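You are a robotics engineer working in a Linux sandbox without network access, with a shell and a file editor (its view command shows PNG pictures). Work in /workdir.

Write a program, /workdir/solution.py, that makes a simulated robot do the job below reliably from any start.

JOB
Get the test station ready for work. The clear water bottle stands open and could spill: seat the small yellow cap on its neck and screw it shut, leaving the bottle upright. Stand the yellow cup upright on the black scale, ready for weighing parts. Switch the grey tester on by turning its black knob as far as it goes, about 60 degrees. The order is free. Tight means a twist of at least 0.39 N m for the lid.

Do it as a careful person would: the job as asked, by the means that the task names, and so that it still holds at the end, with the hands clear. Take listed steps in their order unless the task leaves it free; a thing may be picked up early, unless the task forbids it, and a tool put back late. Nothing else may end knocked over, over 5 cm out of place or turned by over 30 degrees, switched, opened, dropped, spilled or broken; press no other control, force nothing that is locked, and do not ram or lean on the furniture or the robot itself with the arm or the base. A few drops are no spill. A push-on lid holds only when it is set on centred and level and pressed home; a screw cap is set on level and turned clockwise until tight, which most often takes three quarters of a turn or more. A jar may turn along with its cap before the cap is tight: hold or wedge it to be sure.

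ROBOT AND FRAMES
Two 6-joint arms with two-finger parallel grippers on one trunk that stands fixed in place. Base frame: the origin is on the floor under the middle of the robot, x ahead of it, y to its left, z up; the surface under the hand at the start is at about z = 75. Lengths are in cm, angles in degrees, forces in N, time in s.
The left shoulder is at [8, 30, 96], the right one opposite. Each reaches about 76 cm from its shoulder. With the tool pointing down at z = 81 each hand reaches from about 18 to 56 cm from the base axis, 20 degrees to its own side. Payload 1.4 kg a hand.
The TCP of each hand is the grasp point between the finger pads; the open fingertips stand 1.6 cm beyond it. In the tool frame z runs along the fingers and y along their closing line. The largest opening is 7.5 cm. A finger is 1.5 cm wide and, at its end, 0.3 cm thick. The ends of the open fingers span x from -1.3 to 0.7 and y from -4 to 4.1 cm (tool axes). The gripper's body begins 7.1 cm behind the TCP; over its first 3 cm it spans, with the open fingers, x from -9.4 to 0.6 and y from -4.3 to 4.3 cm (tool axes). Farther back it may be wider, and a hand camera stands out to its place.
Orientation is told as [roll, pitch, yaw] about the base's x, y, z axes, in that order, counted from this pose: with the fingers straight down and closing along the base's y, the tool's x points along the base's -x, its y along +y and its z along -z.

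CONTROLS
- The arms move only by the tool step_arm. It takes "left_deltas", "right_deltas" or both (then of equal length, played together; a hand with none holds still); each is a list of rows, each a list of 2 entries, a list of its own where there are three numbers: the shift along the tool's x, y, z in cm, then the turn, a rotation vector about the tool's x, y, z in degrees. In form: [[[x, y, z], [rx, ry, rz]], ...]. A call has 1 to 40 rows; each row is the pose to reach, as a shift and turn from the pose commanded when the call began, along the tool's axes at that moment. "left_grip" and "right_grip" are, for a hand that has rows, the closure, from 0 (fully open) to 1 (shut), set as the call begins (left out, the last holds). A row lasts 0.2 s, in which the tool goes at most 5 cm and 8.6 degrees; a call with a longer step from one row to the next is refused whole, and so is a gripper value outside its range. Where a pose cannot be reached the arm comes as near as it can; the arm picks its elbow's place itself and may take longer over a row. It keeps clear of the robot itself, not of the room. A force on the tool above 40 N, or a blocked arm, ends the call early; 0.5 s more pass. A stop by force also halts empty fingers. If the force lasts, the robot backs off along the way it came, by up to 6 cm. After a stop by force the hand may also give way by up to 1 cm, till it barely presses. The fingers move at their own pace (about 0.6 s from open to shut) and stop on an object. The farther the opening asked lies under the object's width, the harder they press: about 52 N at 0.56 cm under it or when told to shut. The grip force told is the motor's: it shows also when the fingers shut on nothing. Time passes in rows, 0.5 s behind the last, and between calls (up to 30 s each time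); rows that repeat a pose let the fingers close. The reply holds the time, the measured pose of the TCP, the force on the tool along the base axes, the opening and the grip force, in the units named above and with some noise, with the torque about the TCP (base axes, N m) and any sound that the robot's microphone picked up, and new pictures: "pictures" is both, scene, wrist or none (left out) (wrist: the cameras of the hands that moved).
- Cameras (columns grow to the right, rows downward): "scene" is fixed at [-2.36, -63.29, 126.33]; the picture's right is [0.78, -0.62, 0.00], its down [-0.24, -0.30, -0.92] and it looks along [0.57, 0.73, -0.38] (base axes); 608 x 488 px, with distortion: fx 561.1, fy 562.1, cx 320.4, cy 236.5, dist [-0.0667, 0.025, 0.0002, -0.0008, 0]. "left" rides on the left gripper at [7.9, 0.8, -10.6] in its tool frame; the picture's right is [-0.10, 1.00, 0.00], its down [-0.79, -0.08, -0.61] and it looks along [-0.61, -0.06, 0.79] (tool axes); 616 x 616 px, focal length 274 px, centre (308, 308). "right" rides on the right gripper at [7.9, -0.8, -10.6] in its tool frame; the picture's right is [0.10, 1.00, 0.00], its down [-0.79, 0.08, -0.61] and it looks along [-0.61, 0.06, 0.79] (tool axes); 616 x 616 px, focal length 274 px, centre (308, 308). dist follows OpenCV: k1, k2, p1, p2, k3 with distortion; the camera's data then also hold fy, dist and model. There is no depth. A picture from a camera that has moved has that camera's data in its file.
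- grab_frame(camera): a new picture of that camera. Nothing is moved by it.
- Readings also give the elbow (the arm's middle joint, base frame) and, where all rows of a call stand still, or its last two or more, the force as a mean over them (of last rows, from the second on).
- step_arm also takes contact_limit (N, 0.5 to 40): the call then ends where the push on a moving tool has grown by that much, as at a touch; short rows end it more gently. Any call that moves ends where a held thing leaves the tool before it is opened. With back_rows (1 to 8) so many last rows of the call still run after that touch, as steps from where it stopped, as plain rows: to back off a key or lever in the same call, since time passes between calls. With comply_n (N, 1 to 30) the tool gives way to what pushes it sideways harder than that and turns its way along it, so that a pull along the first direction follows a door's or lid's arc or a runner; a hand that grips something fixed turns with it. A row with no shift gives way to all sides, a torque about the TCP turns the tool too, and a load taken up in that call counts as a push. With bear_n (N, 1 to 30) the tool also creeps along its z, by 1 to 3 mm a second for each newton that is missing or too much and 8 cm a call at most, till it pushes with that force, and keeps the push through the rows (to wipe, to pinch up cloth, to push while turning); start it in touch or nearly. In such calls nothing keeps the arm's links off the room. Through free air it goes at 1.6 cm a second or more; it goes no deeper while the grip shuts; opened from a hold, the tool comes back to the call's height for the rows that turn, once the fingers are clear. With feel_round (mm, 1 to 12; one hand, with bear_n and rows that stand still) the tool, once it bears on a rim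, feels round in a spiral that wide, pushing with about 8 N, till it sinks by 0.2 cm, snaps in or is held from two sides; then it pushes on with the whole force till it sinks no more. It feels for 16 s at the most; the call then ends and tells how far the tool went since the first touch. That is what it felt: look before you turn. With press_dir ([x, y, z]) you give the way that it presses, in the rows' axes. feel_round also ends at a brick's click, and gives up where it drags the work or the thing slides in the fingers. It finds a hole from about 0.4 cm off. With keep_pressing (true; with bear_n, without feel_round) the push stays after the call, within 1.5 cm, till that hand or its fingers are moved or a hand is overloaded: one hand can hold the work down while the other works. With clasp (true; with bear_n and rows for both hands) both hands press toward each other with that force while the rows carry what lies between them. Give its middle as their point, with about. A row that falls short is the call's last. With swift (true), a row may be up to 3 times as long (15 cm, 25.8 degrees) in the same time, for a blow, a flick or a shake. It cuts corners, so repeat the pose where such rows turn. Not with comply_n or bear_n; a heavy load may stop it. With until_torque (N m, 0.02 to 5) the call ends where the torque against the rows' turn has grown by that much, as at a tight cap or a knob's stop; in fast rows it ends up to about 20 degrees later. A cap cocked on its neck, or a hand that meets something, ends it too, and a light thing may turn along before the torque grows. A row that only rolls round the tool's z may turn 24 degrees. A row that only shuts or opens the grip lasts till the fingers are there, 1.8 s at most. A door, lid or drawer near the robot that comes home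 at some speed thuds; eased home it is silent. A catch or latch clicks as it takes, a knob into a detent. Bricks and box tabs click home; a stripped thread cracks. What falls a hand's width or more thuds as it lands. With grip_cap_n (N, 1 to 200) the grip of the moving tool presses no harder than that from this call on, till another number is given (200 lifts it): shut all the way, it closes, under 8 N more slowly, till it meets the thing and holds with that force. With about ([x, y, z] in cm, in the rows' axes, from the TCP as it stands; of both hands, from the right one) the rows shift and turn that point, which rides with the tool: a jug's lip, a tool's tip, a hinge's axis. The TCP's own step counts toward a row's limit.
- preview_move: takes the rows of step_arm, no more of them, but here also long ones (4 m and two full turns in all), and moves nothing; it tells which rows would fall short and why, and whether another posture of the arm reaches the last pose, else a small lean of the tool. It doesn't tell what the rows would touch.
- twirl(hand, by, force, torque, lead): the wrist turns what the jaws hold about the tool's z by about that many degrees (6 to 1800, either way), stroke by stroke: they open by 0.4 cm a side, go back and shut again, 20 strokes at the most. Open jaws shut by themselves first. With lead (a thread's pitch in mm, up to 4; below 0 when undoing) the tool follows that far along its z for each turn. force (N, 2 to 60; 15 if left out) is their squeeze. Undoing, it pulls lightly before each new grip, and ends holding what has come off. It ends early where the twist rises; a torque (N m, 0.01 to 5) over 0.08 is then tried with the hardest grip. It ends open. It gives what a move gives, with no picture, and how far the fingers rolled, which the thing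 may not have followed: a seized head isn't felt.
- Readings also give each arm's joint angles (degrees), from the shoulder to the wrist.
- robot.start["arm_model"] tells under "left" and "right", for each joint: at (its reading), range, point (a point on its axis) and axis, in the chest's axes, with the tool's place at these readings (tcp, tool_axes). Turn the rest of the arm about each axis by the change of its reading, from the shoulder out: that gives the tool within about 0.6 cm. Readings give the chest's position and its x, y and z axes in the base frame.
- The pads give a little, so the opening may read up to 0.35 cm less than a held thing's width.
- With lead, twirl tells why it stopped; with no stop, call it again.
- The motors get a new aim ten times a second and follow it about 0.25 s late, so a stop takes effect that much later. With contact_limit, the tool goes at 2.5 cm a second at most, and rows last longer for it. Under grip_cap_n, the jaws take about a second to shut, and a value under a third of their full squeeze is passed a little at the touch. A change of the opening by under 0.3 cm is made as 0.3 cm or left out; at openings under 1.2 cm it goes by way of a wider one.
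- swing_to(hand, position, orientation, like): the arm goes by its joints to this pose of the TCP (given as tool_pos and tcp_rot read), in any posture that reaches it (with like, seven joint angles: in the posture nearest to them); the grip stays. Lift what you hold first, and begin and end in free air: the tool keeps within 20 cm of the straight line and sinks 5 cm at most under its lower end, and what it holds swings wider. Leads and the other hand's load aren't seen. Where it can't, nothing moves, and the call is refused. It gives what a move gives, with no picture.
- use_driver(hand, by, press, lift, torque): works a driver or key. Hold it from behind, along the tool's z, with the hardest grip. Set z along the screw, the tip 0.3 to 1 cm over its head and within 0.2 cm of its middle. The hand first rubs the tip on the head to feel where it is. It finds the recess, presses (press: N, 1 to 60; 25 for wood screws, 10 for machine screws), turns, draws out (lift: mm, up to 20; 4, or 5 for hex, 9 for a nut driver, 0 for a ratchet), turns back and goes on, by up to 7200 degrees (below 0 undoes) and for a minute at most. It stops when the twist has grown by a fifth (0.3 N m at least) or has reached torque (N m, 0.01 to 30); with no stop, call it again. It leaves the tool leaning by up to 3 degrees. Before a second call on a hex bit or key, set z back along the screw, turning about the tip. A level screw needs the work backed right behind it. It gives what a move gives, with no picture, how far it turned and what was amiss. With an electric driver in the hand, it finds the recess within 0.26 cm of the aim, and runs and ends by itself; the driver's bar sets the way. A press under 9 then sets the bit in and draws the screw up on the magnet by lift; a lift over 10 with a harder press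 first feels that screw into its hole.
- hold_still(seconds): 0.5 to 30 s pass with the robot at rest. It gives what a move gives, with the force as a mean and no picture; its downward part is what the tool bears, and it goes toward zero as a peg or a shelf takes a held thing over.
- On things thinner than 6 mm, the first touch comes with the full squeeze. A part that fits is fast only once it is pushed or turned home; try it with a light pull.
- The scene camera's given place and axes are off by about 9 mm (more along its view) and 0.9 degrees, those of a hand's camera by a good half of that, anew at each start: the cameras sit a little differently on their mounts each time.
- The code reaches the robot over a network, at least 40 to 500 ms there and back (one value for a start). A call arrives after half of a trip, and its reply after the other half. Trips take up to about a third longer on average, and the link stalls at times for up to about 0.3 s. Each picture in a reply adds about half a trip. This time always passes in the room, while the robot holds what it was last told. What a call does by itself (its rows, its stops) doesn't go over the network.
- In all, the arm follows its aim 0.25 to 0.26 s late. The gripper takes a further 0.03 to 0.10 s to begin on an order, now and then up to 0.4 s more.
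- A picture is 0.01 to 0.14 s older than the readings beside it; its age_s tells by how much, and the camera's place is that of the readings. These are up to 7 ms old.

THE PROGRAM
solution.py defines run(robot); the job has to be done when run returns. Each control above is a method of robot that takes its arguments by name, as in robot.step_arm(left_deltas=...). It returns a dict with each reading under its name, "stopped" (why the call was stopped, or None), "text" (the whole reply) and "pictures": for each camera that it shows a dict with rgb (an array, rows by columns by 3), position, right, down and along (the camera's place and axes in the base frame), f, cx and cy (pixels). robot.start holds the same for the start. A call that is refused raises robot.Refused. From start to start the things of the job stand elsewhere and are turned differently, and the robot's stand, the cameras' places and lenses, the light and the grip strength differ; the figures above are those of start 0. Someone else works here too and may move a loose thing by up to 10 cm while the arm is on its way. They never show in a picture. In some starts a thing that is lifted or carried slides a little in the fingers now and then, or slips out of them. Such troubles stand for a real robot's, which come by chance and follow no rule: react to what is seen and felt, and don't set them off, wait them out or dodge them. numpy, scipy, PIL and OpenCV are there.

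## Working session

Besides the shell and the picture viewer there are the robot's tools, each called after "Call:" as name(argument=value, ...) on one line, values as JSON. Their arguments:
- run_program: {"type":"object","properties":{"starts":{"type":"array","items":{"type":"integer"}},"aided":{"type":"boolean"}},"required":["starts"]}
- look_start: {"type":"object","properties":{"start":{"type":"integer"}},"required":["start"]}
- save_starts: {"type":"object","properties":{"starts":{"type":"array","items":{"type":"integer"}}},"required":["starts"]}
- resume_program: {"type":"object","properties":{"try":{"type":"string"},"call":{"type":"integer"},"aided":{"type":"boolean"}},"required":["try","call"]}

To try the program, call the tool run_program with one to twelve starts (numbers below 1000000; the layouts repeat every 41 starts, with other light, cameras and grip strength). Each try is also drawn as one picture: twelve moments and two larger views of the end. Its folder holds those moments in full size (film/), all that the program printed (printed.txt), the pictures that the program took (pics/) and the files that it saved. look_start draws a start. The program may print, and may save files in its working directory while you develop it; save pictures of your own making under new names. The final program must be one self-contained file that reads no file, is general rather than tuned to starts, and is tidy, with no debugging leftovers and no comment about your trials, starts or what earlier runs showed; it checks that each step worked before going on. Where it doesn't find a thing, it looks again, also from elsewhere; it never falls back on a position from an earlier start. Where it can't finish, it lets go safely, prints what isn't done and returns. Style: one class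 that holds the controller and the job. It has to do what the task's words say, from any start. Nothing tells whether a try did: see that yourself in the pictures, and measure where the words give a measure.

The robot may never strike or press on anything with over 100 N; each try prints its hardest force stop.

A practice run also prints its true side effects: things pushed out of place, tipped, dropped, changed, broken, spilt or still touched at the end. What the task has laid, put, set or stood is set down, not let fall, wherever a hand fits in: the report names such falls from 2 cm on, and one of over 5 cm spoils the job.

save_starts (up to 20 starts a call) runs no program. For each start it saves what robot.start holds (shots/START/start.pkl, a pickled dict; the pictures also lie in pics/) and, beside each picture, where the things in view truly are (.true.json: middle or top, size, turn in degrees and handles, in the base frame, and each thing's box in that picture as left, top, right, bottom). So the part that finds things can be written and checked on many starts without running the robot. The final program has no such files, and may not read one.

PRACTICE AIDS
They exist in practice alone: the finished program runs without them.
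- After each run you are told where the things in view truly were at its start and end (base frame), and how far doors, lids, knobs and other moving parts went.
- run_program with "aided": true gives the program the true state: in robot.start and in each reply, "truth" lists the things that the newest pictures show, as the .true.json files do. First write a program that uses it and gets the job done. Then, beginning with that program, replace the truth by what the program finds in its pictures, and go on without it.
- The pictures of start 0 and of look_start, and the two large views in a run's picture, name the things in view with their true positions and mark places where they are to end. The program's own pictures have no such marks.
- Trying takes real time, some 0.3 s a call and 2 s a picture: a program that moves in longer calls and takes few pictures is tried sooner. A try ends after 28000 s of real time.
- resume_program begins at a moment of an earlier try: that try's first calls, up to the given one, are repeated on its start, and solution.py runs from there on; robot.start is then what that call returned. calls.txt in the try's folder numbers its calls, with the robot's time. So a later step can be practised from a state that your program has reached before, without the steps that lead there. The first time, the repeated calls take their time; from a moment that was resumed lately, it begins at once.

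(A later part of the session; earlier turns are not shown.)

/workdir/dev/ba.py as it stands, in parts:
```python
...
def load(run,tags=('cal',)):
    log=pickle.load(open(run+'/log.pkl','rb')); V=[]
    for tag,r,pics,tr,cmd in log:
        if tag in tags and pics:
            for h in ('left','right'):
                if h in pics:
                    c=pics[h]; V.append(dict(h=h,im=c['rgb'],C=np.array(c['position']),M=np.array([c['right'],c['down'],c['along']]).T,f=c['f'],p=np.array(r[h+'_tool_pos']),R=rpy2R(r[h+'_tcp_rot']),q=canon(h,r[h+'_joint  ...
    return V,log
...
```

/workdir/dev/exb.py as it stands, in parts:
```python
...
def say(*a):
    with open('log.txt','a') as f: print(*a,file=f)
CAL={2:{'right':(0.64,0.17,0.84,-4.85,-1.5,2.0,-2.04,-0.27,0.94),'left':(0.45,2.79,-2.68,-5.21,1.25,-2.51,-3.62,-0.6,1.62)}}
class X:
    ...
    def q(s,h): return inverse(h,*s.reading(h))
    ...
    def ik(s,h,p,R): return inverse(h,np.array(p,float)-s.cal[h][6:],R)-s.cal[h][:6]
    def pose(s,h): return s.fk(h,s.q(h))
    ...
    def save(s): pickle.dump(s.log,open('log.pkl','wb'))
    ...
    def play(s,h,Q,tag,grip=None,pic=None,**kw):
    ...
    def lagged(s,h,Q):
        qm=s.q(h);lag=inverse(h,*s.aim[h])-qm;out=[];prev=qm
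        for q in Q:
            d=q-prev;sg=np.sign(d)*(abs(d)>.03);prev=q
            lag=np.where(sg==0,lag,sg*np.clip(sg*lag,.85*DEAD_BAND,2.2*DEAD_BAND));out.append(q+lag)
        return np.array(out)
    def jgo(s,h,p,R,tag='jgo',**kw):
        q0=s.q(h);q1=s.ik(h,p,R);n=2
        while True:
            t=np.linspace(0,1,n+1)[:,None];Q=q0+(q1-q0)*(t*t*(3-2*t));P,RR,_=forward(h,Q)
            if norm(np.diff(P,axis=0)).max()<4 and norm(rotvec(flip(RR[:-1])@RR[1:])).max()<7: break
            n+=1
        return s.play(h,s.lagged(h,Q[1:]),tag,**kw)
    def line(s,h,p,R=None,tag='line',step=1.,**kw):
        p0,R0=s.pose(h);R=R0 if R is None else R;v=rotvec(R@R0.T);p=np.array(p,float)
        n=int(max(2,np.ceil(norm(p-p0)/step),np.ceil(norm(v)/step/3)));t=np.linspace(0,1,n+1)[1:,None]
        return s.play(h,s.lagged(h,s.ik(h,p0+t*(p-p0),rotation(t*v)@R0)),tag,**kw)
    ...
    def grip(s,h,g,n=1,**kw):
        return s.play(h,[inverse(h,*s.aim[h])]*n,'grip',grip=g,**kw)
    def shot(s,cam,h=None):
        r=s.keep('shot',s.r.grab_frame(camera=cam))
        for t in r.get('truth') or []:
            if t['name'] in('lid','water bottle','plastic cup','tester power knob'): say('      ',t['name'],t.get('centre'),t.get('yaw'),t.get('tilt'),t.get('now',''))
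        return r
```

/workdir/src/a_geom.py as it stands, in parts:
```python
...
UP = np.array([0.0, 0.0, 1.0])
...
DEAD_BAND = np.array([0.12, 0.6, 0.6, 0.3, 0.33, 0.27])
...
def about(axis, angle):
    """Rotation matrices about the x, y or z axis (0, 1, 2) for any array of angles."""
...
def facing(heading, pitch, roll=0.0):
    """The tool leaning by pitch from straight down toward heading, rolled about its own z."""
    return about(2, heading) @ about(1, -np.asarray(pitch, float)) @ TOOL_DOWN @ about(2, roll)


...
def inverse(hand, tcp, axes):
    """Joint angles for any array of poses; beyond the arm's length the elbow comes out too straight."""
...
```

Call:
resume_program(try="010_start2", call=44, aided=true)

```text
start 2: the program ran to its end; ended at 75 s after 17 calls; force stops 0; side effects: water bottle is still touched; water bottle/cap is still touched; picture: runs/012_start2/film.png
truly, at the start (base frame, cm): plastic cup middle [30.3, -9.5, 80.0], turned -174.0 degrees; bench scale pan top [62.8, -23.2, 76.8], turned -135.0 degrees; tester power knob middle [74.2, -6.6, 79.0], turned to 0.0 degrees (shut 0.0, open 60.0); water bottle middle [50.5, 8.8, 85.6], turned -18.0 degrees; batch card middle [33.9, -32.5, 75.1], turned -131.0 degrees; rubber stamp middle [43.8, -39.6, 78.9], turned -125.0 degrees; test switch lever middle [42.5, -21.2, 75.3], turned to -0.0 degrees (shut 0.0, open 16.0); marker pen middle [49.5, -32.5, 75.9], turned -50.0 degrees; test switch middle [43.5, -20.2, 75.3], turned -135.0 degrees; bench scale tare button middle [51.5, -19.7, 76.9], slid to -0.0 (shut 0.0, open 0.2); sponge middle [38.2, -49.5, 76.6]; ink pad middle [25.3, -42.6, 75.8], turned -135.0 degrees; bench scale middle [61.5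, -21.9, 75.9], turned -135.0 degrees; switch wire middle [54.2, -10.7, 75.1]; switch wire middle [52.9, -9.4, 75.1]; lid middle [62.9, 20.5, 75.6], turned -135.0 degrees
truly, at the end (base frame, cm): plastic cup middle [30.3, -9.5, 80.0], turned -174.0 degrees; bench scale pan top [62.8, -23.2, 76.8], turned -135.0 degrees; tester power knob middle [74.2, -6.6, 79.0], turned to 0.0 degrees (shut 0.0, open 60.0); water bottle middle [50.5, 9.0, 85.7], turned -30.0 degrees; lid middle [50.3, 9.3, 100.4], turned -120.0 degrees; switch wire middle [52.9, -9.4, 75.1]; switch wire middle [54.2, -10.7, 75.1]; plug block middle [78.1, 12.1, 75.7], turned -136.0 degrees; bench scale tare button middle [51.5, -19.7, 76.9], slid to -0.0 (shut 0.0, open 0.2); plug block middle [81.0, 9.9, 75.4], turned -131.0 degrees; test switch middle [43.5, -20.2, 75.3], turned -135.0 degrees; bench scale middle [61.5, -21.9, 75.9], turned -135.0 degrees; plug block middle [83.6, 6.6, 75.4], turned -136.0 degrees; black wire middle [83.8, 16.8, 75.3]; switch wire middle [74.9, 34.4, 75.1]; red wire middle [85.2, 15.8, 75.3]
truly, parts that move: tester power knob turns from 0 (shut) to 60 (open) degrees: 0 at the start, 0 to 0 on the way, 0 at the end; test switch lever turns from 0 (shut) to 16 (open) degrees: -0 at the start, -0 to -0 on the way, -0 at the end; bench scale tare button slides from 0 (shut) to 2 (open) mm: -0 at the start, -0 to -0 on the way, -0 at the end; tenth switch lever turns from 0 (shut) to 16 (open) degrees: -0 at the start, -0 to -0 on the way, -0 at the end
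```

```bash
cd /workdir; d=$(ls -d runs/* | tail -1); echo $d; cut -c1-200 $d/log.txt | grep 'ERR'
```

```text
runs/012_start2
ERR up [ 1.61 -0.34  2.67] 5 -135.0 [-8.63 58.07 17.6  66.21 -2.7   4.07] [1.0, 0.4, 1.6]
ERR jgo [-1.6   1.04 -1.5 ] 5 -120.0 [-28.58  25.44  74.63  45.46  20.15 -23.1 ] [-5.1, 3.4, -2.4]
ERR wait [-0.27  0.38 -0.54] 2 -120.0 [-28.63  25.52  74.82  46.26  20.25 -23.14] [-6.7, 6.1, -3.9]
ERR [0, 0, 0] [-0.38  0.23 -0.51] 1 -120.0 [-28.42  29.45  62.64  55.97  19.98 -23.15] [-9.8, 4.4, -5.1]
ERR [2, 0, 0] [-0.42  0.05 -0.53] 1 -121.0 [-27.6   33.92  55.21  58.2   19.53 -22.04] [-6.3, 3.8, -3.6]
ERR [0, 0, 0] [-0.3   0.27 -0.57] 1 -120.0 [-28.39  28.34  64.13  54.87  20.18 -22.85] [5.9, -3.5, 2.1]
ERR [-2, 0, 0] [-0.28  0.31 -0.69] 1 -120.0 [-29.72  23.68  71.25  52.82  20.83 -24.36] [4.6, -1.5, 2.8]
ERR [0, 0, 0] [-0.45  0.11 -0.55] 1 -120.0 [-28.8   28.21  63.66  55.6   20.4  -23.22] [-5.0, 1.5, -1.6]
ERR [0, 2, 0] [-0.44  0.02 -0.57] 1 -121.0 [-26.3   25.53  68.59  52.42  18.59 -21.09] [5.0, -3.4, 2.7]
ERR [0, 0, 0] [-0.34  0.34 -0.59] 1 -120.0 [-28.43  28.16  63.97  55.04  20.02 -22.91] [-4.3, 3.4, -3.2]
ERR [0, -2, 0] [-0.28  0.34 -0.55] 1 -120.0 [-30.56  32.1   58.59  57.8   21.48 -25.36] [-4.9, 3.1, -2.8]
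ERR [0, 0, 0] [-0.37  0.13 -0.54] 1 -120.0 [-28.79  28.36  64.04  55.29  20.37 -23.35] [4.4, -2.5, 2.4]
ERR [0, 0, 2] [-0.42  0.1  -0.58] 2 -121.0 [-28.48  29.34  57.16  60.28  19.94 -22.92] [-7.6, 4.5, -4.6]
ERR [0, 0, 0] [-0.41  0.1  -0.61] 1 -120.0 [-28.3   28.09  64.17  55.17  20.35 -23.13] [-2.7, 2.3, -2.7]
ERR [0, 0, -2] [-0.34  0.24 -0.51] 1 -120.0 [-28.48  27.62  69.87  49.99  19.94 -23.19] [-4.9, 1.0, -0.2]
```

```bash
cd /workdir; cat > solution.py <<'E'
import sys; sys.path.insert(0,'/workdir/dev')
from exb import *
import exb
def run(robot):
    x=X(robot,CAL[2]); L='left'; R='right'
    try:
        x.shot(L)
        p,G=x.pose(L); off=G.T@(np.array(x.tr['lid']['centre'])-p)
        def chk(tag,r,tg):
            p,G=x.pose(L); t=x.tr['lid']; say('ERR',tag,'read-tg',p-tg,'true-read',np.array(t['centre'])-p-G@off,t['tilt'],r['pictures'][L].get('age_s'))
        x.line(L,p+[0,3,8],G,step=1.5)
        A=np.array([56,27,84.]);B=np.array([56,27,99.]);C=np.array([44,39,99.])
        def mv(a,b,n,k,smooth):
            x.line(L,a,G,step=2); x.line(L,a,G)
            t=np.linspace(0,1,n+1)[1:,None]
            if smooth: t=t*t*(3-2*t)
            Q=x.ik(L,a+t*(b-a),G); Q=np.vstack([Q]+[Q[-1:]]*k)
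            r=x.play(L,Q,'t',pic='wrist'); chk(f'{n} {k} {smooth}',r,b)
        for a,b in((A,B),(B,C)):
            for k in (0,1,2,3): mv(a,b,5,k,0)
            for k in (0,1): mv(a,b,7,k,1)
            for k in (0,1): mv(a,b,12,k,1)
    finally: x.save()
E
```

```text
(no output)
```

Call:
resume_program(try="010_start2", call=44, aided=true)

```text
start 2: the program ran to its end; ended at 142 s after 50 calls; force stops 0; side effects: water bottle is still touched; water bottle/cap is still touched; picture: runs/013_start2/film.png
truly, at the start (base frame, cm): plastic cup middle [30.3, -9.5, 80.0], turned -174.0 degrees; bench scale pan top [62.8, -23.2, 76.8], turned -135.0 degrees; tester power knob middle [74.2, -6.6, 79.0], turned to 0.0 degrees (shut 0.0, open 60.0); water bottle middle [50.5, 8.8, 85.6], turned -18.0 degrees; batch card middle [33.9, -32.5, 75.1], turned -131.0 degrees; rubber stamp middle [43.8, -39.6, 78.9], turned -125.0 degrees; test switch lever middle [42.5, -21.2, 75.3], turned to -0.0 degrees (shut 0.0, open 16.0); marker pen middle [49.5, -32.5, 75.9], turned -50.0 degrees; test switch middle [43.5, -20.2, 75.3], turned -135.0 degrees; bench scale tare button middle [51.5, -19.7, 76.9], slid to -0.0 (shut 0.0, open 0.2); sponge middle [38.2, -49.5, 76.6]; ink pad middle [25.3, -42.6, 75.8], turned -135.0 degrees; bench scale middle [61.5, -21.9, 75.9], turned -135.0 degrees; switch wire middle [54.2, -10.7, 75.1]; switch wire middle [52.9, -9.4, 75.1]; lid middle [62.9, 20.5, 75.6], turned -135.0 degrees
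truly, at the end (base frame, cm): plastic cup middle [30.3, -9.5, 80.0], turned -174.0 degrees; bench scale pan top [62.8, -23.2, 76.8], turned -135.0 degrees; tester power knob middle [74.2, -6.6, 79.0], turned to 0.0 degrees (shut 0.0, open 60.0); water bottle middle [50.5, 8.9, 85.7], turned -30.0 degrees; lid middle [44.8, 38.7, 97.5], turned -136.0 degrees; switch wire middle [52.9, -9.4, 75.1]; switch wire middle [54.2, -10.7, 75.1]; plug block middle [78.1, 12.1, 75.7], turned -136.0 degrees; bench scale tare button middle [51.5, -19.7, 76.9], slid to -0.0 (shut 0.0, open 0.2); plug block middle [81.0, 9.9, 75.4], turned -131.0 degrees; test switch middle [43.5, -20.2, 75.3], turned -135.0 degrees; bench scale middle [61.5, -21.9, 75.9], turned -135.0 degrees; plug block middle [83.6, 6.6, 75.4], turned -136.0 degrees; black wire middle [83.8, 16.8, 75.3]; red wire middle [85.2, 15.8, 75.3]; switch wire middle [74.9, 34.4, 75.1]
truly, parts that move: tester power knob turns from 0 (shut) to 60 (open) degrees: 0 at the start, 0 to 0 on the way, 0 at the end; test switch lever turns from 0 (shut) to 16 (open) degrees: -0 at the start, -0 to -0 on the way, -0 at the end; bench scale tare button slides from 0 (shut) to 2 (open) mm: -0 at the start, -0 to -0 on the way, -0 at the end; tenth switch lever turns from 0 (shut) to 16 (open) degrees: -0 at the start, -0 to -0 on the way, -0 at the end; first switch lever turns from 0 (shut) to 16 (open) degrees: -0 at the start, -0 to -0 on the way, -0 at the end
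```

```bash
cd /workdir; d=$(ls -d runs/* | tail -1); echo $d; cut -c1-200 $d/log.txt | grep 'ERR'
```

```text
runs/013_start2
ERR 5 0 0 read-tg [ 0.01 -0.08 -0.05] true-read [-0.27 -0.28 -0.46] 1 0.042
ERR 5 1 0 read-tg [-0.04 -0.15 -0.19] true-read [-0.31 -0.1  -0.53] 1 0.036
ERR 5 2 0 read-tg [ 0.15 -0.11 -0.06] true-read [-0.31 -0.15 -0.46] 1 0.04
ERR 5 3 0 read-tg [ 0.05 -0.04 -0.23] true-read [-0.3  -0.21 -0.49] 1 0.044
ERR 7 0 1 read-tg [-0.   -0.04 -0.02] true-read [-0.25 -0.21 -0.5 ] 1 0.028
ERR 7 1 1 read-tg [-0.04 -0.08 -0.21] true-read [-0.31 -0.18 -0.5 ] 1 0.022
ERR 12 0 1 read-tg [-0.07 -0.09 -0.05] true-read [-0.28 -0.16 -0.57] 1 0.04
ERR 12 1 1 read-tg [-0.03 -0.12 -0.07] true-read [-0.34 -0.13 -0.55] 1 0.046
ERR 5 0 0 read-tg [0.4  0.01 0.82] true-read [-0.18 -0.38 -0.95] 2 0.048
ERR 5 1 0 read-tg [0.6  0.05 0.73] true-read [-0.18 -0.41 -0.96] 1 0.018
ERR 5 2 0 read-tg [0.42 0.04 0.77] true-read [-0.2 -0.4 -1. ] 1 0.046
ERR 5 3 0 read-tg [ 0.37 -0.07  0.68] true-read [-0.15 -0.39 -1.01] 1 0.03
ERR 7 0 1 read-tg [ 0.13 -0.08  0.63] true-read [-0.2  -0.47 -1.06] 1 0.024
ERR 7 1 1 read-tg [ 0.45 -0.07  0.51] true-read [-0.13 -0.49 -0.94] 1 0.039
ERR 12 0 1 read-tg [0.51 0.02 0.63] true-read [-0.19 -0.47 -0.97] 1 0.034
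ERR 12 1 1 read-tg [0.35 0.06 0.59] true-read [-0.23 -0.41 -1.02] 1 0.04
```

```bash
cd /workdir; cat > solution.py <<'E'
import sys; sys.path.insert(0,'/workdir/dev')
from exb import *
def run(robot):
    x=X(robot,CAL[2]); L='left'; R='right'
    try:
        x.shot(L)
        p,G=x.pose(L); off=G.T@(np.array(x.tr['lid']['centre'])-p)
        x.line(L,p+[-3,3,21],G,step=3)
        G=facing(5,42); n=np.array([50.55,9.0,96.3])
        x.jgo(L,n+[0,0,3]-G@off,G,pic='wrist')
        for z in (2,1.3,1.1):
            p,_=x.pose(L); x.line(L,p+n+[0,0,z]-x.tr['lid']['centre'],G,step=.3,pic='wrist')
    finally: x.save()
E
```

```text
(no output)
```

Call:
resume_program(try="010_start2", call=44, aided=true)

```text
start 2: the program ran to its end; ended at 61 s after 6 calls; force stops 0; side effects: water bottle is still touched; water bottle/cap is still touched; picture: runs/014_start2/film.png
truly, at the start (base frame, cm): plastic cup middle [30.3, -9.5, 80.0], turned -174.0 degrees; bench scale pan top [62.8, -23.2, 76.8], turned -135.0 degrees; tester power knob middle [74.2, -6.6, 79.0], turned to 0.0 degrees (shut 0.0, open 60.0); water bottle middle [50.5, 8.8, 85.6], turned -18.0 degrees; batch card middle [33.9, -32.5, 75.1], turned -131.0 degrees; rubber stamp middle [43.8, -39.6, 78.9], turned -125.0 degrees; test switch lever middle [42.5, -21.2, 75.3], turned to -0.0 degrees (shut 0.0, open 16.0); marker pen middle [49.5, -32.5, 75.9], turned -50.0 degrees; test switch middle [43.5, -20.2, 75.3], turned -135.0 degrees; bench scale tare button middle [51.5, -19.7, 76.9], slid to -0.0 (shut 0.0, open 0.2); sponge middle [38.2, -49.5, 76.6]; ink pad middle [25.3, -42.6, 75.8], turned -135.0 degrees; bench scale middle [61.5, -21.9, 75.9], turned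 -135.0 degrees; switch wire middle [54.2, -10.7, 75.1]; switch wire middle [52.9, -9.4, 75.1]; lid middle [62.9, 20.5, 75.6], turned -135.0 degrees
truly, at the end (base frame, cm): plastic cup middle [30.3, -9.5, 80.0], turned -174.0 degrees; bench scale pan top [62.8, -23.2, 76.8], turned -135.0 degrees; tester power knob middle [74.2, -6.6, 79.0], turned to 0.0 degrees (shut 0.0, open 60.0); water bottle middle [50.5, 9.0, 85.7], turned -30.0 degrees; lid middle [50.5, 9.1, 97.1], turned -120.0 degrees; switch wire middle [52.9, -9.4, 75.1]; switch wire middle [54.2, -10.7, 75.1]; plug block middle [78.1, 12.1, 75.7], turned -136.0 degrees; bench scale tare button middle [51.5, -19.7, 76.9], slid to -0.0 (shut 0.0, open 0.2); plug block middle [81.0, 9.9, 75.4], turned -131.0 degrees; test switch middle [43.5, -20.2, 75.3], turned -135.0 degrees; bench scale middle [61.5, -21.9, 75.9], turned -135.0 degrees; plug block middle [83.6, 6.6, 75.4], turned -136.0 degrees; black wire middle [83.8, 16.8, 75.3]; switch wire middle [74.9, 34.4, 75.1]; red wire middle [85.2, 15.8, 75.3]
truly, parts that move: tester power knob turns from 0 (shut) to 60 (open) degrees: 0 at the start, 0 to 0 on the way, 0 at the end; test switch lever turns from 0 (shut) to 16 (open) degrees: -0 at the start, -0 to -0 on the way, -0 at the end; bench scale tare button slides from 0 (shut) to 2 (open) mm: -0 at the start, -0 to -0 on the way, -0 at the end; tenth switch lever turns from 0 (shut) to 16 (open) degrees: -0 at the start, -0 to -0 on the way, -0 at the end
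```

```bash
cd /workdir; d=$(ls -d runs/* | tail -1); echo $d; cut -c1-200 $d/log.txt | grep -v 'cup\|knob'; tail -3 $d/calls.txt; cat > dev/crop.py <<'E'
import sys,cv2,numpy as np
out,nc,x0,y0,w,h,s=sys.argv[1],*map(int,sys.argv[2:8])
ims=[cv2.resize(cv2.imread(f)[y0:y0+h,x0:x0+w],(w*s,h*s),interpolation=cv2.INTER_CUBIC) for f in sys.argv[8:]]
for i,f in zip(ims,sys.argv[8:]): cv2.putText(i,f.split('/')[-1][:-4],(3,14),0,.5,(0,0,255),1)
while len(ims)%nc: ims.append(ims[0]*0)
cv2.imwrite(out,np.vstack([np.hstack(ims[i:i+nc]) for i in range(0,len(ims),nc)]))
E
python dev/crop.py pics/m1.png 3 240 190 130 140 3 $(ls $d/pics/*.png | tail -3)
```

```text
runs/014_start2
       water bottle [50.6, 9.0, 85.7] -31.0 1 
       lid [62.9, 20.5, 78.5] -135.0 0 
53.8 line l [ 59.27  23.21 101.08] lag [-0.   -0.25 -0.25] [ 0.1   0.45 -0.04] F [-1.7, -0.1, -3.1] T [0.02, -0.13, 0.02] gap 3.04 25.7 
55.8 jgo l [ 50.13   8.53 101.22] lag [ 0.28 -0.25  0.59] [-0.4  -0.69 -0.43] F [4.0, -2.4, 1.5] T [-0.07, -0.02, -0.06] gap 3.04 25.9 
       water bottle [50.5, 9.0, 85.7] -30.0 1 
       lid [50.5, 9.1, 99.5] -120.0 2 
57.5 line l [ 50.18   8.49 101.01] lag [-0.28  0.11  1.02] [-0.29 -0.45 -0.3 ] F [-3.6, 2.4, -2.6] T [-0.02, 0.04, -0.04] gap 3.04 25.5 
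       water bottle [50.5, 9.0, 85.7] -30.0 1 
       lid [50.5, 9.1, 99.3] -120.0 1 
59.4 line l [50.31  8.45 99.67] lag [-0.01  0.06  1.54] [-0.68 -1.05 -0.19] F [0.7, 0.1, 2.1] T [0.04, 0.08, -0.01] gap 3.04 26.1 
       water bottle [50.5, 9.0, 85.7] -30.0 1 
       lid [50.6, 9.0, 98.0] -120.0 1 
60.7 line l [50.14  8.54 98.71] lag [0.03 0.03 1.26] [-0.73 -1.15 -0.09] F [0.8, -0.5, 1.6] T [0.02, 0.08, 0.0] gap 3.04 25.0 
       water bottle [50.5, 9.0, 85.7] -30.0 1 
       lid [50.5, 9.1, 97.1] -120.0 0 
48 57.5 s step_arm
49 59.4 s step_arm
50 60.7 s step_arm
```

View /workdir/pics/m1.png

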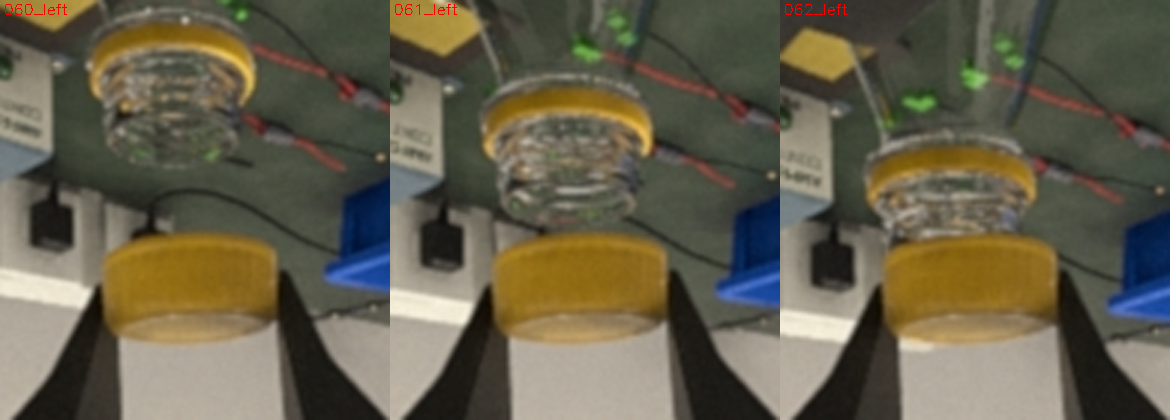

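```bash
cd /workdir; cat >> dev/exb.py <<'E'
def restore(x,run):
    for l in pickle.load(open(f'/workdir/runs/{run}/log.pkl','rb')):
        if abs(l[1]['time_s']-x.now['time_s'])<.02: x.aim=dict(l[4])
def press(x,h,n,rows=3,**kw):
    R=x.aim[h][1]; Rt=x.pose(h)[1]
    return x.play(h,[inverse(h,*x.aim[h])]*rows,'press',bear_n=n,press_dir=(Rt.T@-UP).tolist(),**kw)
def stroke(x,h,c,ang,step=6,dz=0,**kw):
    p,R=x.pose(h);q0=x.q(h);n=int(np.ceil(abs(ang)/step));t=np.linspace(0,1,n+1)[1:];D=about(2,t*ang)
    Q=x.ik(h,c+D@(p-c)+t[:,None]*[0,0,dz],D@R)
    if 'bear_n' in kw: kw['press_dir']=(R.T@-UP).tolist()
    return x.play(h,x.lagged(h,Q),f'stroke{ang}',**kw)
E
cat > solution.py <<'E'
import sys; sys.path.insert(0,'/workdir/dev')
from exb import *
def run(robot):
    x=X(robot,CAL[2]); L='left'; R='right'
    try:
        x.shot(L)
        p,G=x.pose(L); off=G.T@(np.array(x.tr['lid']['centre'])-p)
        press(x,L,6,8,pic='wrist')
        press(x,L,8,3,feel_round=5,pic='wrist')
        p,G=x.pose(L); c=p+G@np.array([.24,0,1.23])
        stroke(x,L,c,-60,bear_n=6,until_torque=.5,pic='wrist')
        x.grip(L,.45,pic='wrist')
    finally: x.save()
E
```

```text
(no output)
```

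Call:
resume_program(try="014_start2", call=50, aided=true)

```text
start 2: the program ran to its end; ended at 85 s after 5 calls; force stops 0; side effects: water bottle is still touched; picture: runs/015_start2/film.png
truly, at the start (base frame, cm): plastic cup middle [30.3, -9.5, 80.0], turned -174.0 degrees; bench scale pan top [62.8, -23.2, 76.8], turned -135.0 degrees; tester power knob middle [74.2, -6.6, 79.0], turned to 0.0 degrees (shut 0.0, open 60.0); water bottle middle [50.5, 8.8, 85.6], turned -18.0 degrees; batch card middle [33.9, -32.5, 75.1], turned -131.0 degrees; rubber stamp middle [43.8, -39.6, 78.9], turned -125.0 degrees; test switch lever middle [42.5, -21.2, 75.3], turned to -0.0 degrees (shut 0.0, open 16.0); marker pen middle [49.5, -32.5, 75.9], turned -50.0 degrees; test switch middle [43.5, -20.2, 75.3], turned -135.0 degrees; bench scale tare button middle [51.5, -19.7, 76.9], slid to -0.0 (shut 0.0, open 0.2); sponge middle [38.2, -49.5, 76.6]; ink pad middle [25.3, -42.6, 75.8], turned -135.0 degrees; bench scale middle [61.5, -21.9, 75.9], turned -135.0 degrees; switch wire middle [54.2, -10.7, 75.1]; switch wire middle [52.9, -9.4, 75.1]; lid middle [62.9, 20.5, 75.6], turned -135.0 degrees
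truly, at the end (base frame, cm): plastic cup middle [30.3, -9.5, 80.0], turned -174.0 degrees; bench scale pan top [62.8, -23.2, 76.8], turned -135.0 degrees; tester power knob middle [74.2, -6.6, 79.0], turned to 0.0 degrees (shut 0.0, open 60.0); water bottle middle [50.8, 8.8, 85.7], turned -29.0 degrees; lid middle [51.1, 8.8, 96.3], turned 176.0 degrees; switch wire middle [52.9, -9.4, 75.1]; switch wire middle [54.2, -10.7, 75.1]; plug block middle [78.1, 12.1, 75.7], turned -136.0 degrees; bench scale tare button middle [51.5, -19.7, 76.9], slid to -0.0 (shut 0.0, open 0.2); plug block middle [81.0, 9.9, 75.4], turned -131.0 degrees; test switch middle [43.5, -20.2, 75.3], turned -135.0 degrees; bench scale middle [61.5, -21.9, 75.9], turned -135.0 degrees; plug block middle [83.6, 6.6, 75.4], turned -136.0 degrees; black wire middle [83.8, 16.8, 75.3]; red wire middle [85.2, 15.8, 75.3]; switch wire middle [74.9, 34.4, 75.1]
truly, parts that move: tester power knob turns from 0 (shut) to 60 (open) degrees: 0 at the start, 0 to 0 on the way, 0 at the end; test switch lever turns from 0 (shut) to 16 (open) degrees: -0 at the start, -0 to -0 on the way, -0 at the end; bench scale tare button slides from 0 (shut) to 2 (open) mm: -0 at the start, -0 to -0 on the way, -0 at the end; tenth switch lever turns from 0 (shut) to 16 (open) degrees: -0 at the start, -0 to -0 on the way, -0 at the end
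```

```bash
cd /workdir; d=$(ls -d runs/* | tail -1); echo $d; cut -c1-400 $d/log.txt | grep -v 'cup\|knob'; python dev/crop.py pics/m1.png 4 240 190 130 140 3 $(ls $d/pics/*.png | tail -4)
```

```text
runs/015_start2
       water bottle [50.5, 9.0, 85.7] -30.0 1 
       lid [50.5, 9.1, 97.1] -120.0 0 
63.1 press l [50.28  8.39 98.12] lag [ 0.17 -0.16 -0.66] [-0.74 -1.29 -0.05] F [-0.4, 0.7, 1.8] T [-0.04, 0.0, 0.02] gap 3.04 26.4 
       water bottle [50.6, 9.0, 85.7] -30.0 1 
       lid [50.6, 8.9, 96.5] -120.0 2 
80.8 press l [50.81  8.37 97.83] lag [ 0.67 -0.06 -0.64] [-0.93 -8.09 -0.54] F [-6.7, 2.6, 11.2] T [0.18, -0.04, -0.15] gap 3.04 26.3 
     ['the left tool went since the first touch: [0.46, -0.12, -0.05]']
       water bottle [50.9, 8.8, 85.7] -30.0 2 
       lid [51.2, 8.8, 96.3] -123.0 2 
83.5 stroke-60 l [51.36  8.7  97.61] lag [ 0.08 -0.41 -0.06] [-2.77  0.76 -0.04] F [-8.6, 1.6, 8.8] T [0.03, -0.17, 0.14] gap 3.04 26.0 
       water bottle [51.0, 8.7, 85.7] -30.0 2 
       lid [51.4, 8.5, 96.3] 175.0 2 
84.6 grip l [50.26  9.57 93.46] lag [-1.16  0.89 -3.91] [3.74 5.35 0.39] F [-2.7, 0.6, 0.4] T [-0.1, -0.07, 0.01] gap 4.16 0.1 
       water bottle [50.8, 8.8, 85.7] -29.0 1 
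       lid [51.1, 8.8, 96.3] 176.0 1 
```

View /workdir/pics/m1.png

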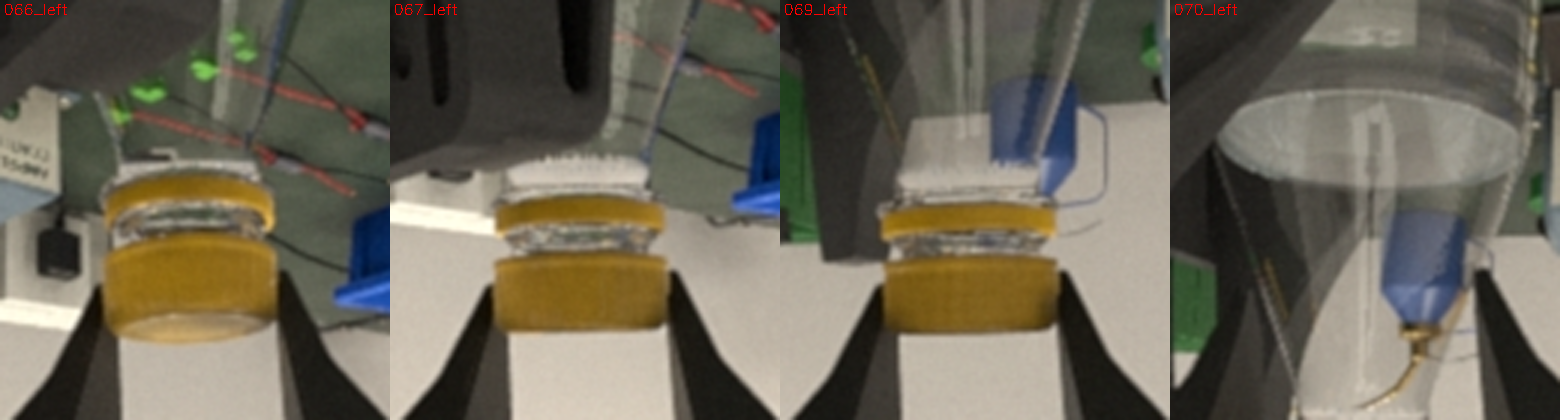

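```bash
cd /workdir; cat >> dev/exb.py <<'E'
def arc(x,h,c,off,h0,h1,pitch,z0=0,z1=0,step=6,**kw):
    n=max(2,int(np.ceil(abs(h1-h0)/step)));t=np.linspace(0,1,n+1)[1:];G=facing(h0+t*(h1-h0),pitch+0*t)
    Q=x.ik(h,c+(z0+t*(z1-z0))[:,None]*UP-G@off,G); d=np.diff(np.vstack([x.q(h),Q]),axis=0)
    return x.play(h,Q+np.clip(d/.3,-1,1)*DEAD_BAND*.8,f'arc{h1}',**kw)
E
cat > solution.py <<'E'
import sys; sys.path.insert(0,'/workdir/dev')
from exb import *
def run(robot):
    x=X(robot,CAL[2]); L='left'; R='right'
    try:
        x.shot(L)
        p,G=x.pose(L); off=G.T@(np.array(x.tr['lid']['centre'])-p)
        x.line(L,p+[-3,3,21],G,step=3)
        G=facing(5,42); n=np.array([50.55,8.9,96.3])
        x.jgo(L,n+[0,0,3]-G@off,G,pic='wrist')
    finally: x.save()
E
cat > solution.py <<'E'
import sys; sys.path.insert(0,'/workdir/dev')
from exb import *
def run(robot):
    x=X(robot,CAL[2]); L='left'; R='right'; restore(x,'010_start2')
    try:
        x.shot(L)
        p,G=x.pose(L); off=G.T@(np.array(x.tr['lid']['centre'])-p); off[1]=0
        x.line(L,p+[-3,3,21],G,step=3)
        G=facing(5,42); n=np.array([50.55,8.9,96.3])
        x.jgo(L,n+[0,0,3]-G@off,G,pic='wrist')
        p,G1=x.pose(L); c=p+G1@off+n-x.tr['lid']['centre']; say('c',c)
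        x.line(L,c+[0,0,1.2]-G@off,G,step=.4,pic='wrist')
        arc(x,L,c,off,5,5,42,1.2,-1.2,pic='wrist')
        for i in range(12):
            r=arc(x,L,c,off,5,-60,42,-1.2,-1.2,until_torque=.6,pic='wrist')
            if r['stopped']: break
            arc(x,L,c,off,-60,-60,42,-1.2,0)
            x.grip(L,.4)
            arc(x,L,c,off,-60,5,42,0,0,step=8)
            x.grip(L,1,grip_cap_n=30)
    finally: x.save()
E
```

```text
(no output)
```

Call:
resume_program(try="010_start2", call=44, aided=true)

```text
start 2: the program ran to its end; ended at 95 s after 26 calls; force stops 0; side effects: water bottle is still touched; water bottle/cap is still touched; picture: runs/016_start2/film.png
truly, at the start (base frame, cm): plastic cup middle [30.3, -9.5, 80.0], turned -174.0 degrees; bench scale pan top [62.8, -23.2, 76.8], turned -135.0 degrees; tester power knob middle [74.2, -6.6, 79.0], turned to 0.0 degrees (shut 0.0, open 60.0); water bottle middle [50.5, 8.8, 85.6], turned -18.0 degrees; batch card middle [33.9, -32.5, 75.1], turned -131.0 degrees; rubber stamp middle [43.8, -39.6, 78.9], turned -125.0 degrees; test switch lever middle [42.5, -21.2, 75.3], turned to -0.0 degrees (shut 0.0, open 16.0); marker pen middle [49.5, -32.5, 75.9], turned -50.0 degrees; test switch middle [43.5, -20.2, 75.3], turned -135.0 degrees; bench scale tare button middle [51.5, -19.7, 76.9], slid to -0.0 (shut 0.0, open 0.2); sponge middle [38.2, -49.5, 76.6]; ink pad middle [25.3, -42.6, 75.8], turned -135.0 degrees; bench scale middle [61.5, -21.9, 75.9], turned -135.0 degrees; switch wire middle [54.2, -10.7, 75.1]; switch wire middle [52.9, -9.4, 75.1]; lid middle [62.9, 20.5, 75.6], turned -135.0 degrees
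truly, at the end (base frame, cm): plastic cup middle [30.3, -9.5, 80.0], turned -174.0 degrees; bench scale pan top [62.8, -23.2, 76.8], turned -135.0 degrees; tester power knob middle [74.2, -6.6, 79.0], turned to 0.0 degrees (shut 0.0, open 60.0); water bottle middle [50.5, 9.0, 85.7], turned -29.0 degrees; lid middle [50.5, 9.0, 96.0], turned -23.0 degrees; switch wire middle [52.9, -9.4, 75.1]; switch wire middle [54.2, -10.7, 75.1]; plug block middle [78.1, 12.1, 75.7], turned -136.0 degrees; bench scale tare button middle [51.5, -19.7, 76.9], slid to -0.0 (shut 0.0, open 0.2); plug block middle [81.0, 9.9, 75.4], turned -131.0 degrees; test switch middle [43.5, -20.2, 75.3], turned -135.0 degrees; bench scale middle [61.5, -21.9, 75.9], turned -135.0 degrees; plug block middle [83.6, 6.6, 75.4], turned -136.0 degrees; black wire middle [83.8, 16.8, 75.3]; switch wire middle [74.9, 34.4, 75.1]; red wire middle [85.2, 15.8, 75.3]
truly, parts that move: tester power knob turns from 0 (shut) to 60 (open) degrees: 0 at the start, 0 to 0 on the way, 0 at the end; test switch lever turns from 0 (shut) to 16 (open) degrees: -0 at the start, -0 to -0 on the way, -0 at the end; bench scale tare button slides from 0 (shut) to 2 (open) mm: -0 at the start, -0 to -0 on the way, -0 at the end; tenth switch lever turns from 0 (shut) to 16 (open) degrees: -0 at the start, -0 to -0 on the way, -0 at the end
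```

```bash
cd /workdir; d=$(ls -d runs/* | tail -1); echo $d; cut -c1-300 $d/log.txt | grep -v 'cup\|knob\|grip l'; python dev/crop.py pics/m1.png 6 240 220 130 110 2 $(ls $d/pics/*.png | tail -14)
```

```text
runs/016_start2
       water bottle [50.6, 9.0, 85.7] -31.0 1 
       lid [62.9, 20.5, 78.5] -135.0 0 
53.9 line l [ 59.11  23.37 100.6 ] lag [-0.05 -0.11 -1.03] [0.36 1.27 0.32] F [1.4, -0.2, -2.2] T [0.01, -0.12, 0.01] gap 3.04 25.7 
55.7 jgo l [ 50.     8.77 100.67] lag [ 0.22 -0.12 -0.29] [-0.25  0.47 -0.22] F [3.1, -1.3, 0.6] T [-0.09, -0.04, -0.08] gap 3.04 25.1 
       water bottle [50.5, 9.0, 85.7] -31.0 1 
       lid [50.3, 9.3, 99.0] -120.0 1 
c [50.9   8.41 96.9 ]
57.2 line l [50.06  8.57 99.01] lag [-0.04  0.13  0.64] [-0.39 -0.33  0.02] F [0.8, 0.7, 2.5] T [0.02, 0.06, -0.06] gap 3.04 25.1 
       water bottle [50.5, 9.0, 85.7] -30.0 1 
       lid [50.4, 9.2, 97.4] -120.0 0 
58.3 arc5 l [50.41  8.5  97.9 ] lag [0.26 0.07 1.54] [-0.26 -1.46 -0.07] F [4.7, -4.4, 8.2] T [0.22, 0.16, 0.11] gap 3.04 25.9 
       water bottle [50.6, 9.0, 85.7] -30.0 1 
       lid [50.7, 8.9, 96.3] -121.0 1 
61.2 arc-60 l [50.67  8.64 97.77] lag [-0.   -0.33  1.08] [-1.7  -0.29  0.98] F [-7.2, 1.3, -0.1] T [-0.14, 0.19, 0.13] gap 3.04 25.0 
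       water bottle [50.6, 8.9, 85.7] -30.0 1 
       lid [50.7, 8.8, 96.3] 175.0 1 
62.3 arc-60 l [50.55  8.75 97.82] lag [-0.11 -0.2  -0.4 ] [-0.72  0.8   0.13] F [1.2, -0.4, -1.4] T [-0.13, -0.11, 0.01] gap 3.04 25.6 
65.8 arc5 l [50.38  8.53 98.06] lag [0.03 0.23 0.21] [-0.35 -0.19 -0.1 ] F [-7.4, 5.8, -4.0] T [0.01, -0.05, -0.03] gap 4.44 0.1 
70.1 arc-60 l [50.59  8.65 97.93] lag [-0.08 -0.32  1.22] [-2.   -0.38  1.12] F [-6.9, 1.4, -0.4] T [-0.1, 0.2, 0.14] gap 3.04 30.1 
       water bottle [50.5, 8.9, 85.7] -30.0 1 
       lid [50.6, 8.8, 96.2] 110.0 1 
71.2 arc-60 l [50.41  8.79 97.97] lag [-0.25 -0.16 -0.27] [-0.98  0.65  0.32] F [-10.2, 1.2, -3.8] T [-0.22, -0.03, 0.11] gap 3.04 30.1 
74.6 arc5 l [50.38  8.55 98.02] lag [0.03 0.25 0.18] [-0.18  0.01 -0.28] F [-4.5, 4.2, -2.8] T [-0.05, -0.04, -0.06] gap 4.44 0.0 
78.8 arc-60 l [50.6   8.63 97.91] lag [-0.07 -0.34  1.2 ] [-2.01 -0.55  0.74] F [-7.9, 0.5, 0.2] T [-0.13, 0.26, 0.12] gap 3.04 30.6 
       water bottle [50.4, 9.0, 85.7] -30.0 0 
       lid [50.5, 8.9, 96.1] 45.0 1 
80.1 arc-60 l [50.49  8.78 97.91] lag [-0.17 -0.17 -0.3 ] [-0.92  0.95  0.03] F [3.7, -1.6, 0.1] T [-0.03, -0.03, 0.13] gap 3.04 30.6 
83.7 arc5 l [50.29  8.57 98.01] lag [-0.06  0.27  0.16] [-0.42 -0.09 -0.06] F [-6.7, 5.1, -3.7] T [-0.07, -0.05, -0.12] gap 4.52 0.0 
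87.9 arc-60 l [50.71  8.59 97.96] lag [ 0.04 -0.36  1.23] [-1.41 -0.41  2.27] F [-6.2, 0.0, -0.1] T [-0.11, 0.01, 0.57] gap 3.04 30.5 
       water bottle [50.5, 9.0, 85.7] -30.0 1 
       lid [50.6, 8.9, 96.0] -19.0 1 
89.0 arc-60 l [50.65  8.76 97.99] lag [-0.01 -0.18 -0.25] [-0.56  0.89  1.63] F [-7.2, 0.3, -2.7] T [-0.21, -0.02, 0.47] gap 3.04 30.3 
92.4 arc5 l [50.25  8.47 97.96] lag [-0.1   0.18  0.12] [-0.18  0.11 -0.28] F [-5.0, 3.9, -2.8] T [-0.05, -0.07, -0.1] gap 4.52 0.0 
95.0 arc-60 l [50.41  8.61 98.03] lag [-0.19  0.24  0.89] [ 4.94 -2.88 59.65] F [-4.7, 2.6, 0.0] T [0.02, -0.08, -0.08] gap 3.04 30.3 stopped in row 3 (left hand): the torque grew by the amount asked; the commanded pose is now the measured one
     ['stopped in row 3 (left hand): the torque grew by the amount asked; the commanded pose is now the measured one']
       water bottle [50.5, 9.0, 85.7] -29.0 0 
       lid [50.5, 9.0, 96.0] -23.0 0 
```

View /workdir/pics/m1.png

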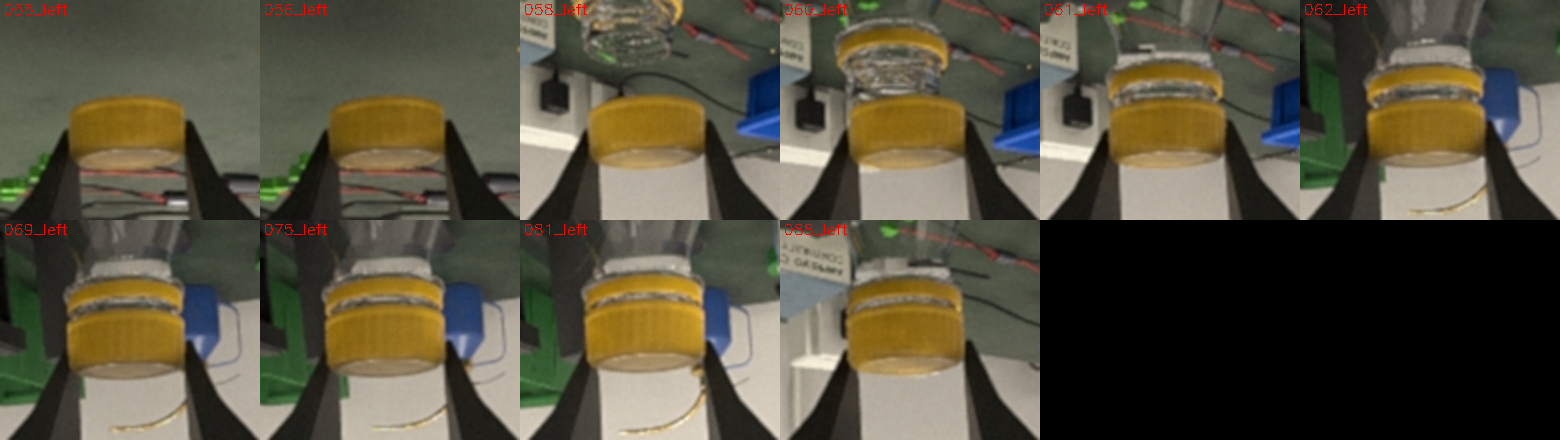

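```bash
cd /workdir; cat runs/016_start2/calls.txt | tail -14; cat > solution.py <<'E'
import sys; sys.path.insert(0,'/workdir/dev')
from exb import *
def run(robot):
    x=X(robot,CAL[2]); L='left'; R='right'; restore(x,'016_start2')
    try:
        c=np.array([50.9,8.41,96.9]);off=np.array([.24,0,1.23])
        x.grip(R,1,grip_cap_n=35)
        x.grip(L,1,grip_cap_n=60)
        arc(x,L,c,off,5,-35,42,0,0,pic='wrist')
        for a in range(-40,-64,-5): arc(x,L,c,off,a+5,a,42,0,0,pic='wrist'); say('R',x.now['right_torque'],x.now['right_finger_gap'])
        x.grip(L,.4); arc(x,L,c,off,-60,5,42,0,0,step=8); x.grip(L,1)
        for a in range(2,-40,-3): arc(x,L,c,off,a+3,a,42,0,0,pic='wrist'); say('R',x.now['right_torque'])
    finally: x.save()
E
```

```text
57 72.2 s step_arm
58 74.6 s step_arm
59 76.0 s step_arm
60 78.8 s step_arm
61 80.1 s step_arm
62 81.2 s step_arm
63 83.7 s step_arm
64 85.1 s step_arm
65 87.9 s step_arm
66 89.0 s step_arm
67 90.0 s step_arm
68 92.4 s step_arm
69 93.8 s step_arm
70 95.0 s step_arm
```

Call:
resume_program(try="016_start2", call=63, aided=true)

```text
start 2: the program ran to its end; ended at 114 s after 25 calls; force stops 0; side effects: water bottle is still touched; water bottle/cap is still touched; picture: runs/017_start2/film.png
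truly, at the start (base frame, cm): plastic cup middle [30.3, -9.5, 80.0], turned -174.0 degrees; bench scale pan top [62.8, -23.2, 76.8], turned -135.0 degrees; tester power knob middle [74.2, -6.6, 79.0], turned to 0.0 degrees (shut 0.0, open 60.0); water bottle middle [50.5, 8.8, 85.6], turned -18.0 degrees; batch card middle [33.9, -32.5, 75.1], turned -131.0 degrees; rubber stamp middle [43.8, -39.6, 78.9], turned -125.0 degrees; test switch lever middle [42.5, -21.2, 75.3], turned to -0.0 degrees (shut 0.0, open 16.0); marker pen middle [49.5, -32.5, 75.9], turned -50.0 degrees; test switch middle [43.5, -20.2, 75.3], turned -135.0 degrees; bench scale tare button middle [51.5, -19.7, 76.9], slid to -0.0 (shut 0.0, open 0.2); sponge middle [38.2, -49.5, 76.6]; ink pad middle [25.3, -42.6, 75.8], turned -135.0 degrees; bench scale middle [61.5, -21.9, 75.9], turned -135.0 degrees; switch wire middle [54.2, -10.7, 75.1]; switch wire middle [52.9, -9.4, 75.1]; lid middle [62.9, 20.5, 75.6], turned -135.0 degrees
truly, at the end (base frame, cm): plastic cup middle [30.3, -9.5, 80.0], turned -174.0 degrees; bench scale pan top [62.8, -23.2, 76.8], turned -135.0 degrees; tester power knob middle [74.2, -6.6, 79.0], turned to 0.0 degrees (shut 0.0, open 60.0); water bottle middle [50.8, 8.8, 85.7], turned -33.0 degrees; lid middle [50.9, 9.0, 96.0], turned -34.0 degrees; switch wire middle [52.9, -9.4, 75.1]; switch wire middle [54.2, -10.7, 75.1]; thin wire end middle [66.8, 24.8, 75.1], turned -124.0 degrees; plug block middle [78.1, 12.1, 75.7], turned -136.0 degrees; bench scale tare button middle [51.5, -19.7, 76.9], slid to -0.0 (shut 0.0, open 0.2); plug block middle [81.0, 9.9, 75.4], turned -131.0 degrees; test switch middle [43.5, -20.2, 75.3], turned -135.0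 degrees; bench scale middle [61.5, -21.9, 75.9], turned -135.0 degrees; plug block middle [83.6, 6.6, 75.4], turned -136.0 degrees; black wire middle [83.8, 16.8, 75.3]; red wire middle [85.2, 15.8, 75.3]
truly, parts that move: tester power knob turns from 0 (shut) to 60 (open) degrees: 0 at the start, 0 to 0 on the way, 0 at the end; test switch lever turns from 0 (shut) to 16 (open) degrees: -0 at the start, -0 to -0 on the way, -0 at the end; bench scale tare button slides from 0 (shut) to 2 (open) mm: -0 at the start, -0 to -0 on the way, -0 at the end; tenth switch lever turns from 0 (shut) to 16 (open) degrees: -0 at the start, -0 to -0 on the way, -0 at the end
```

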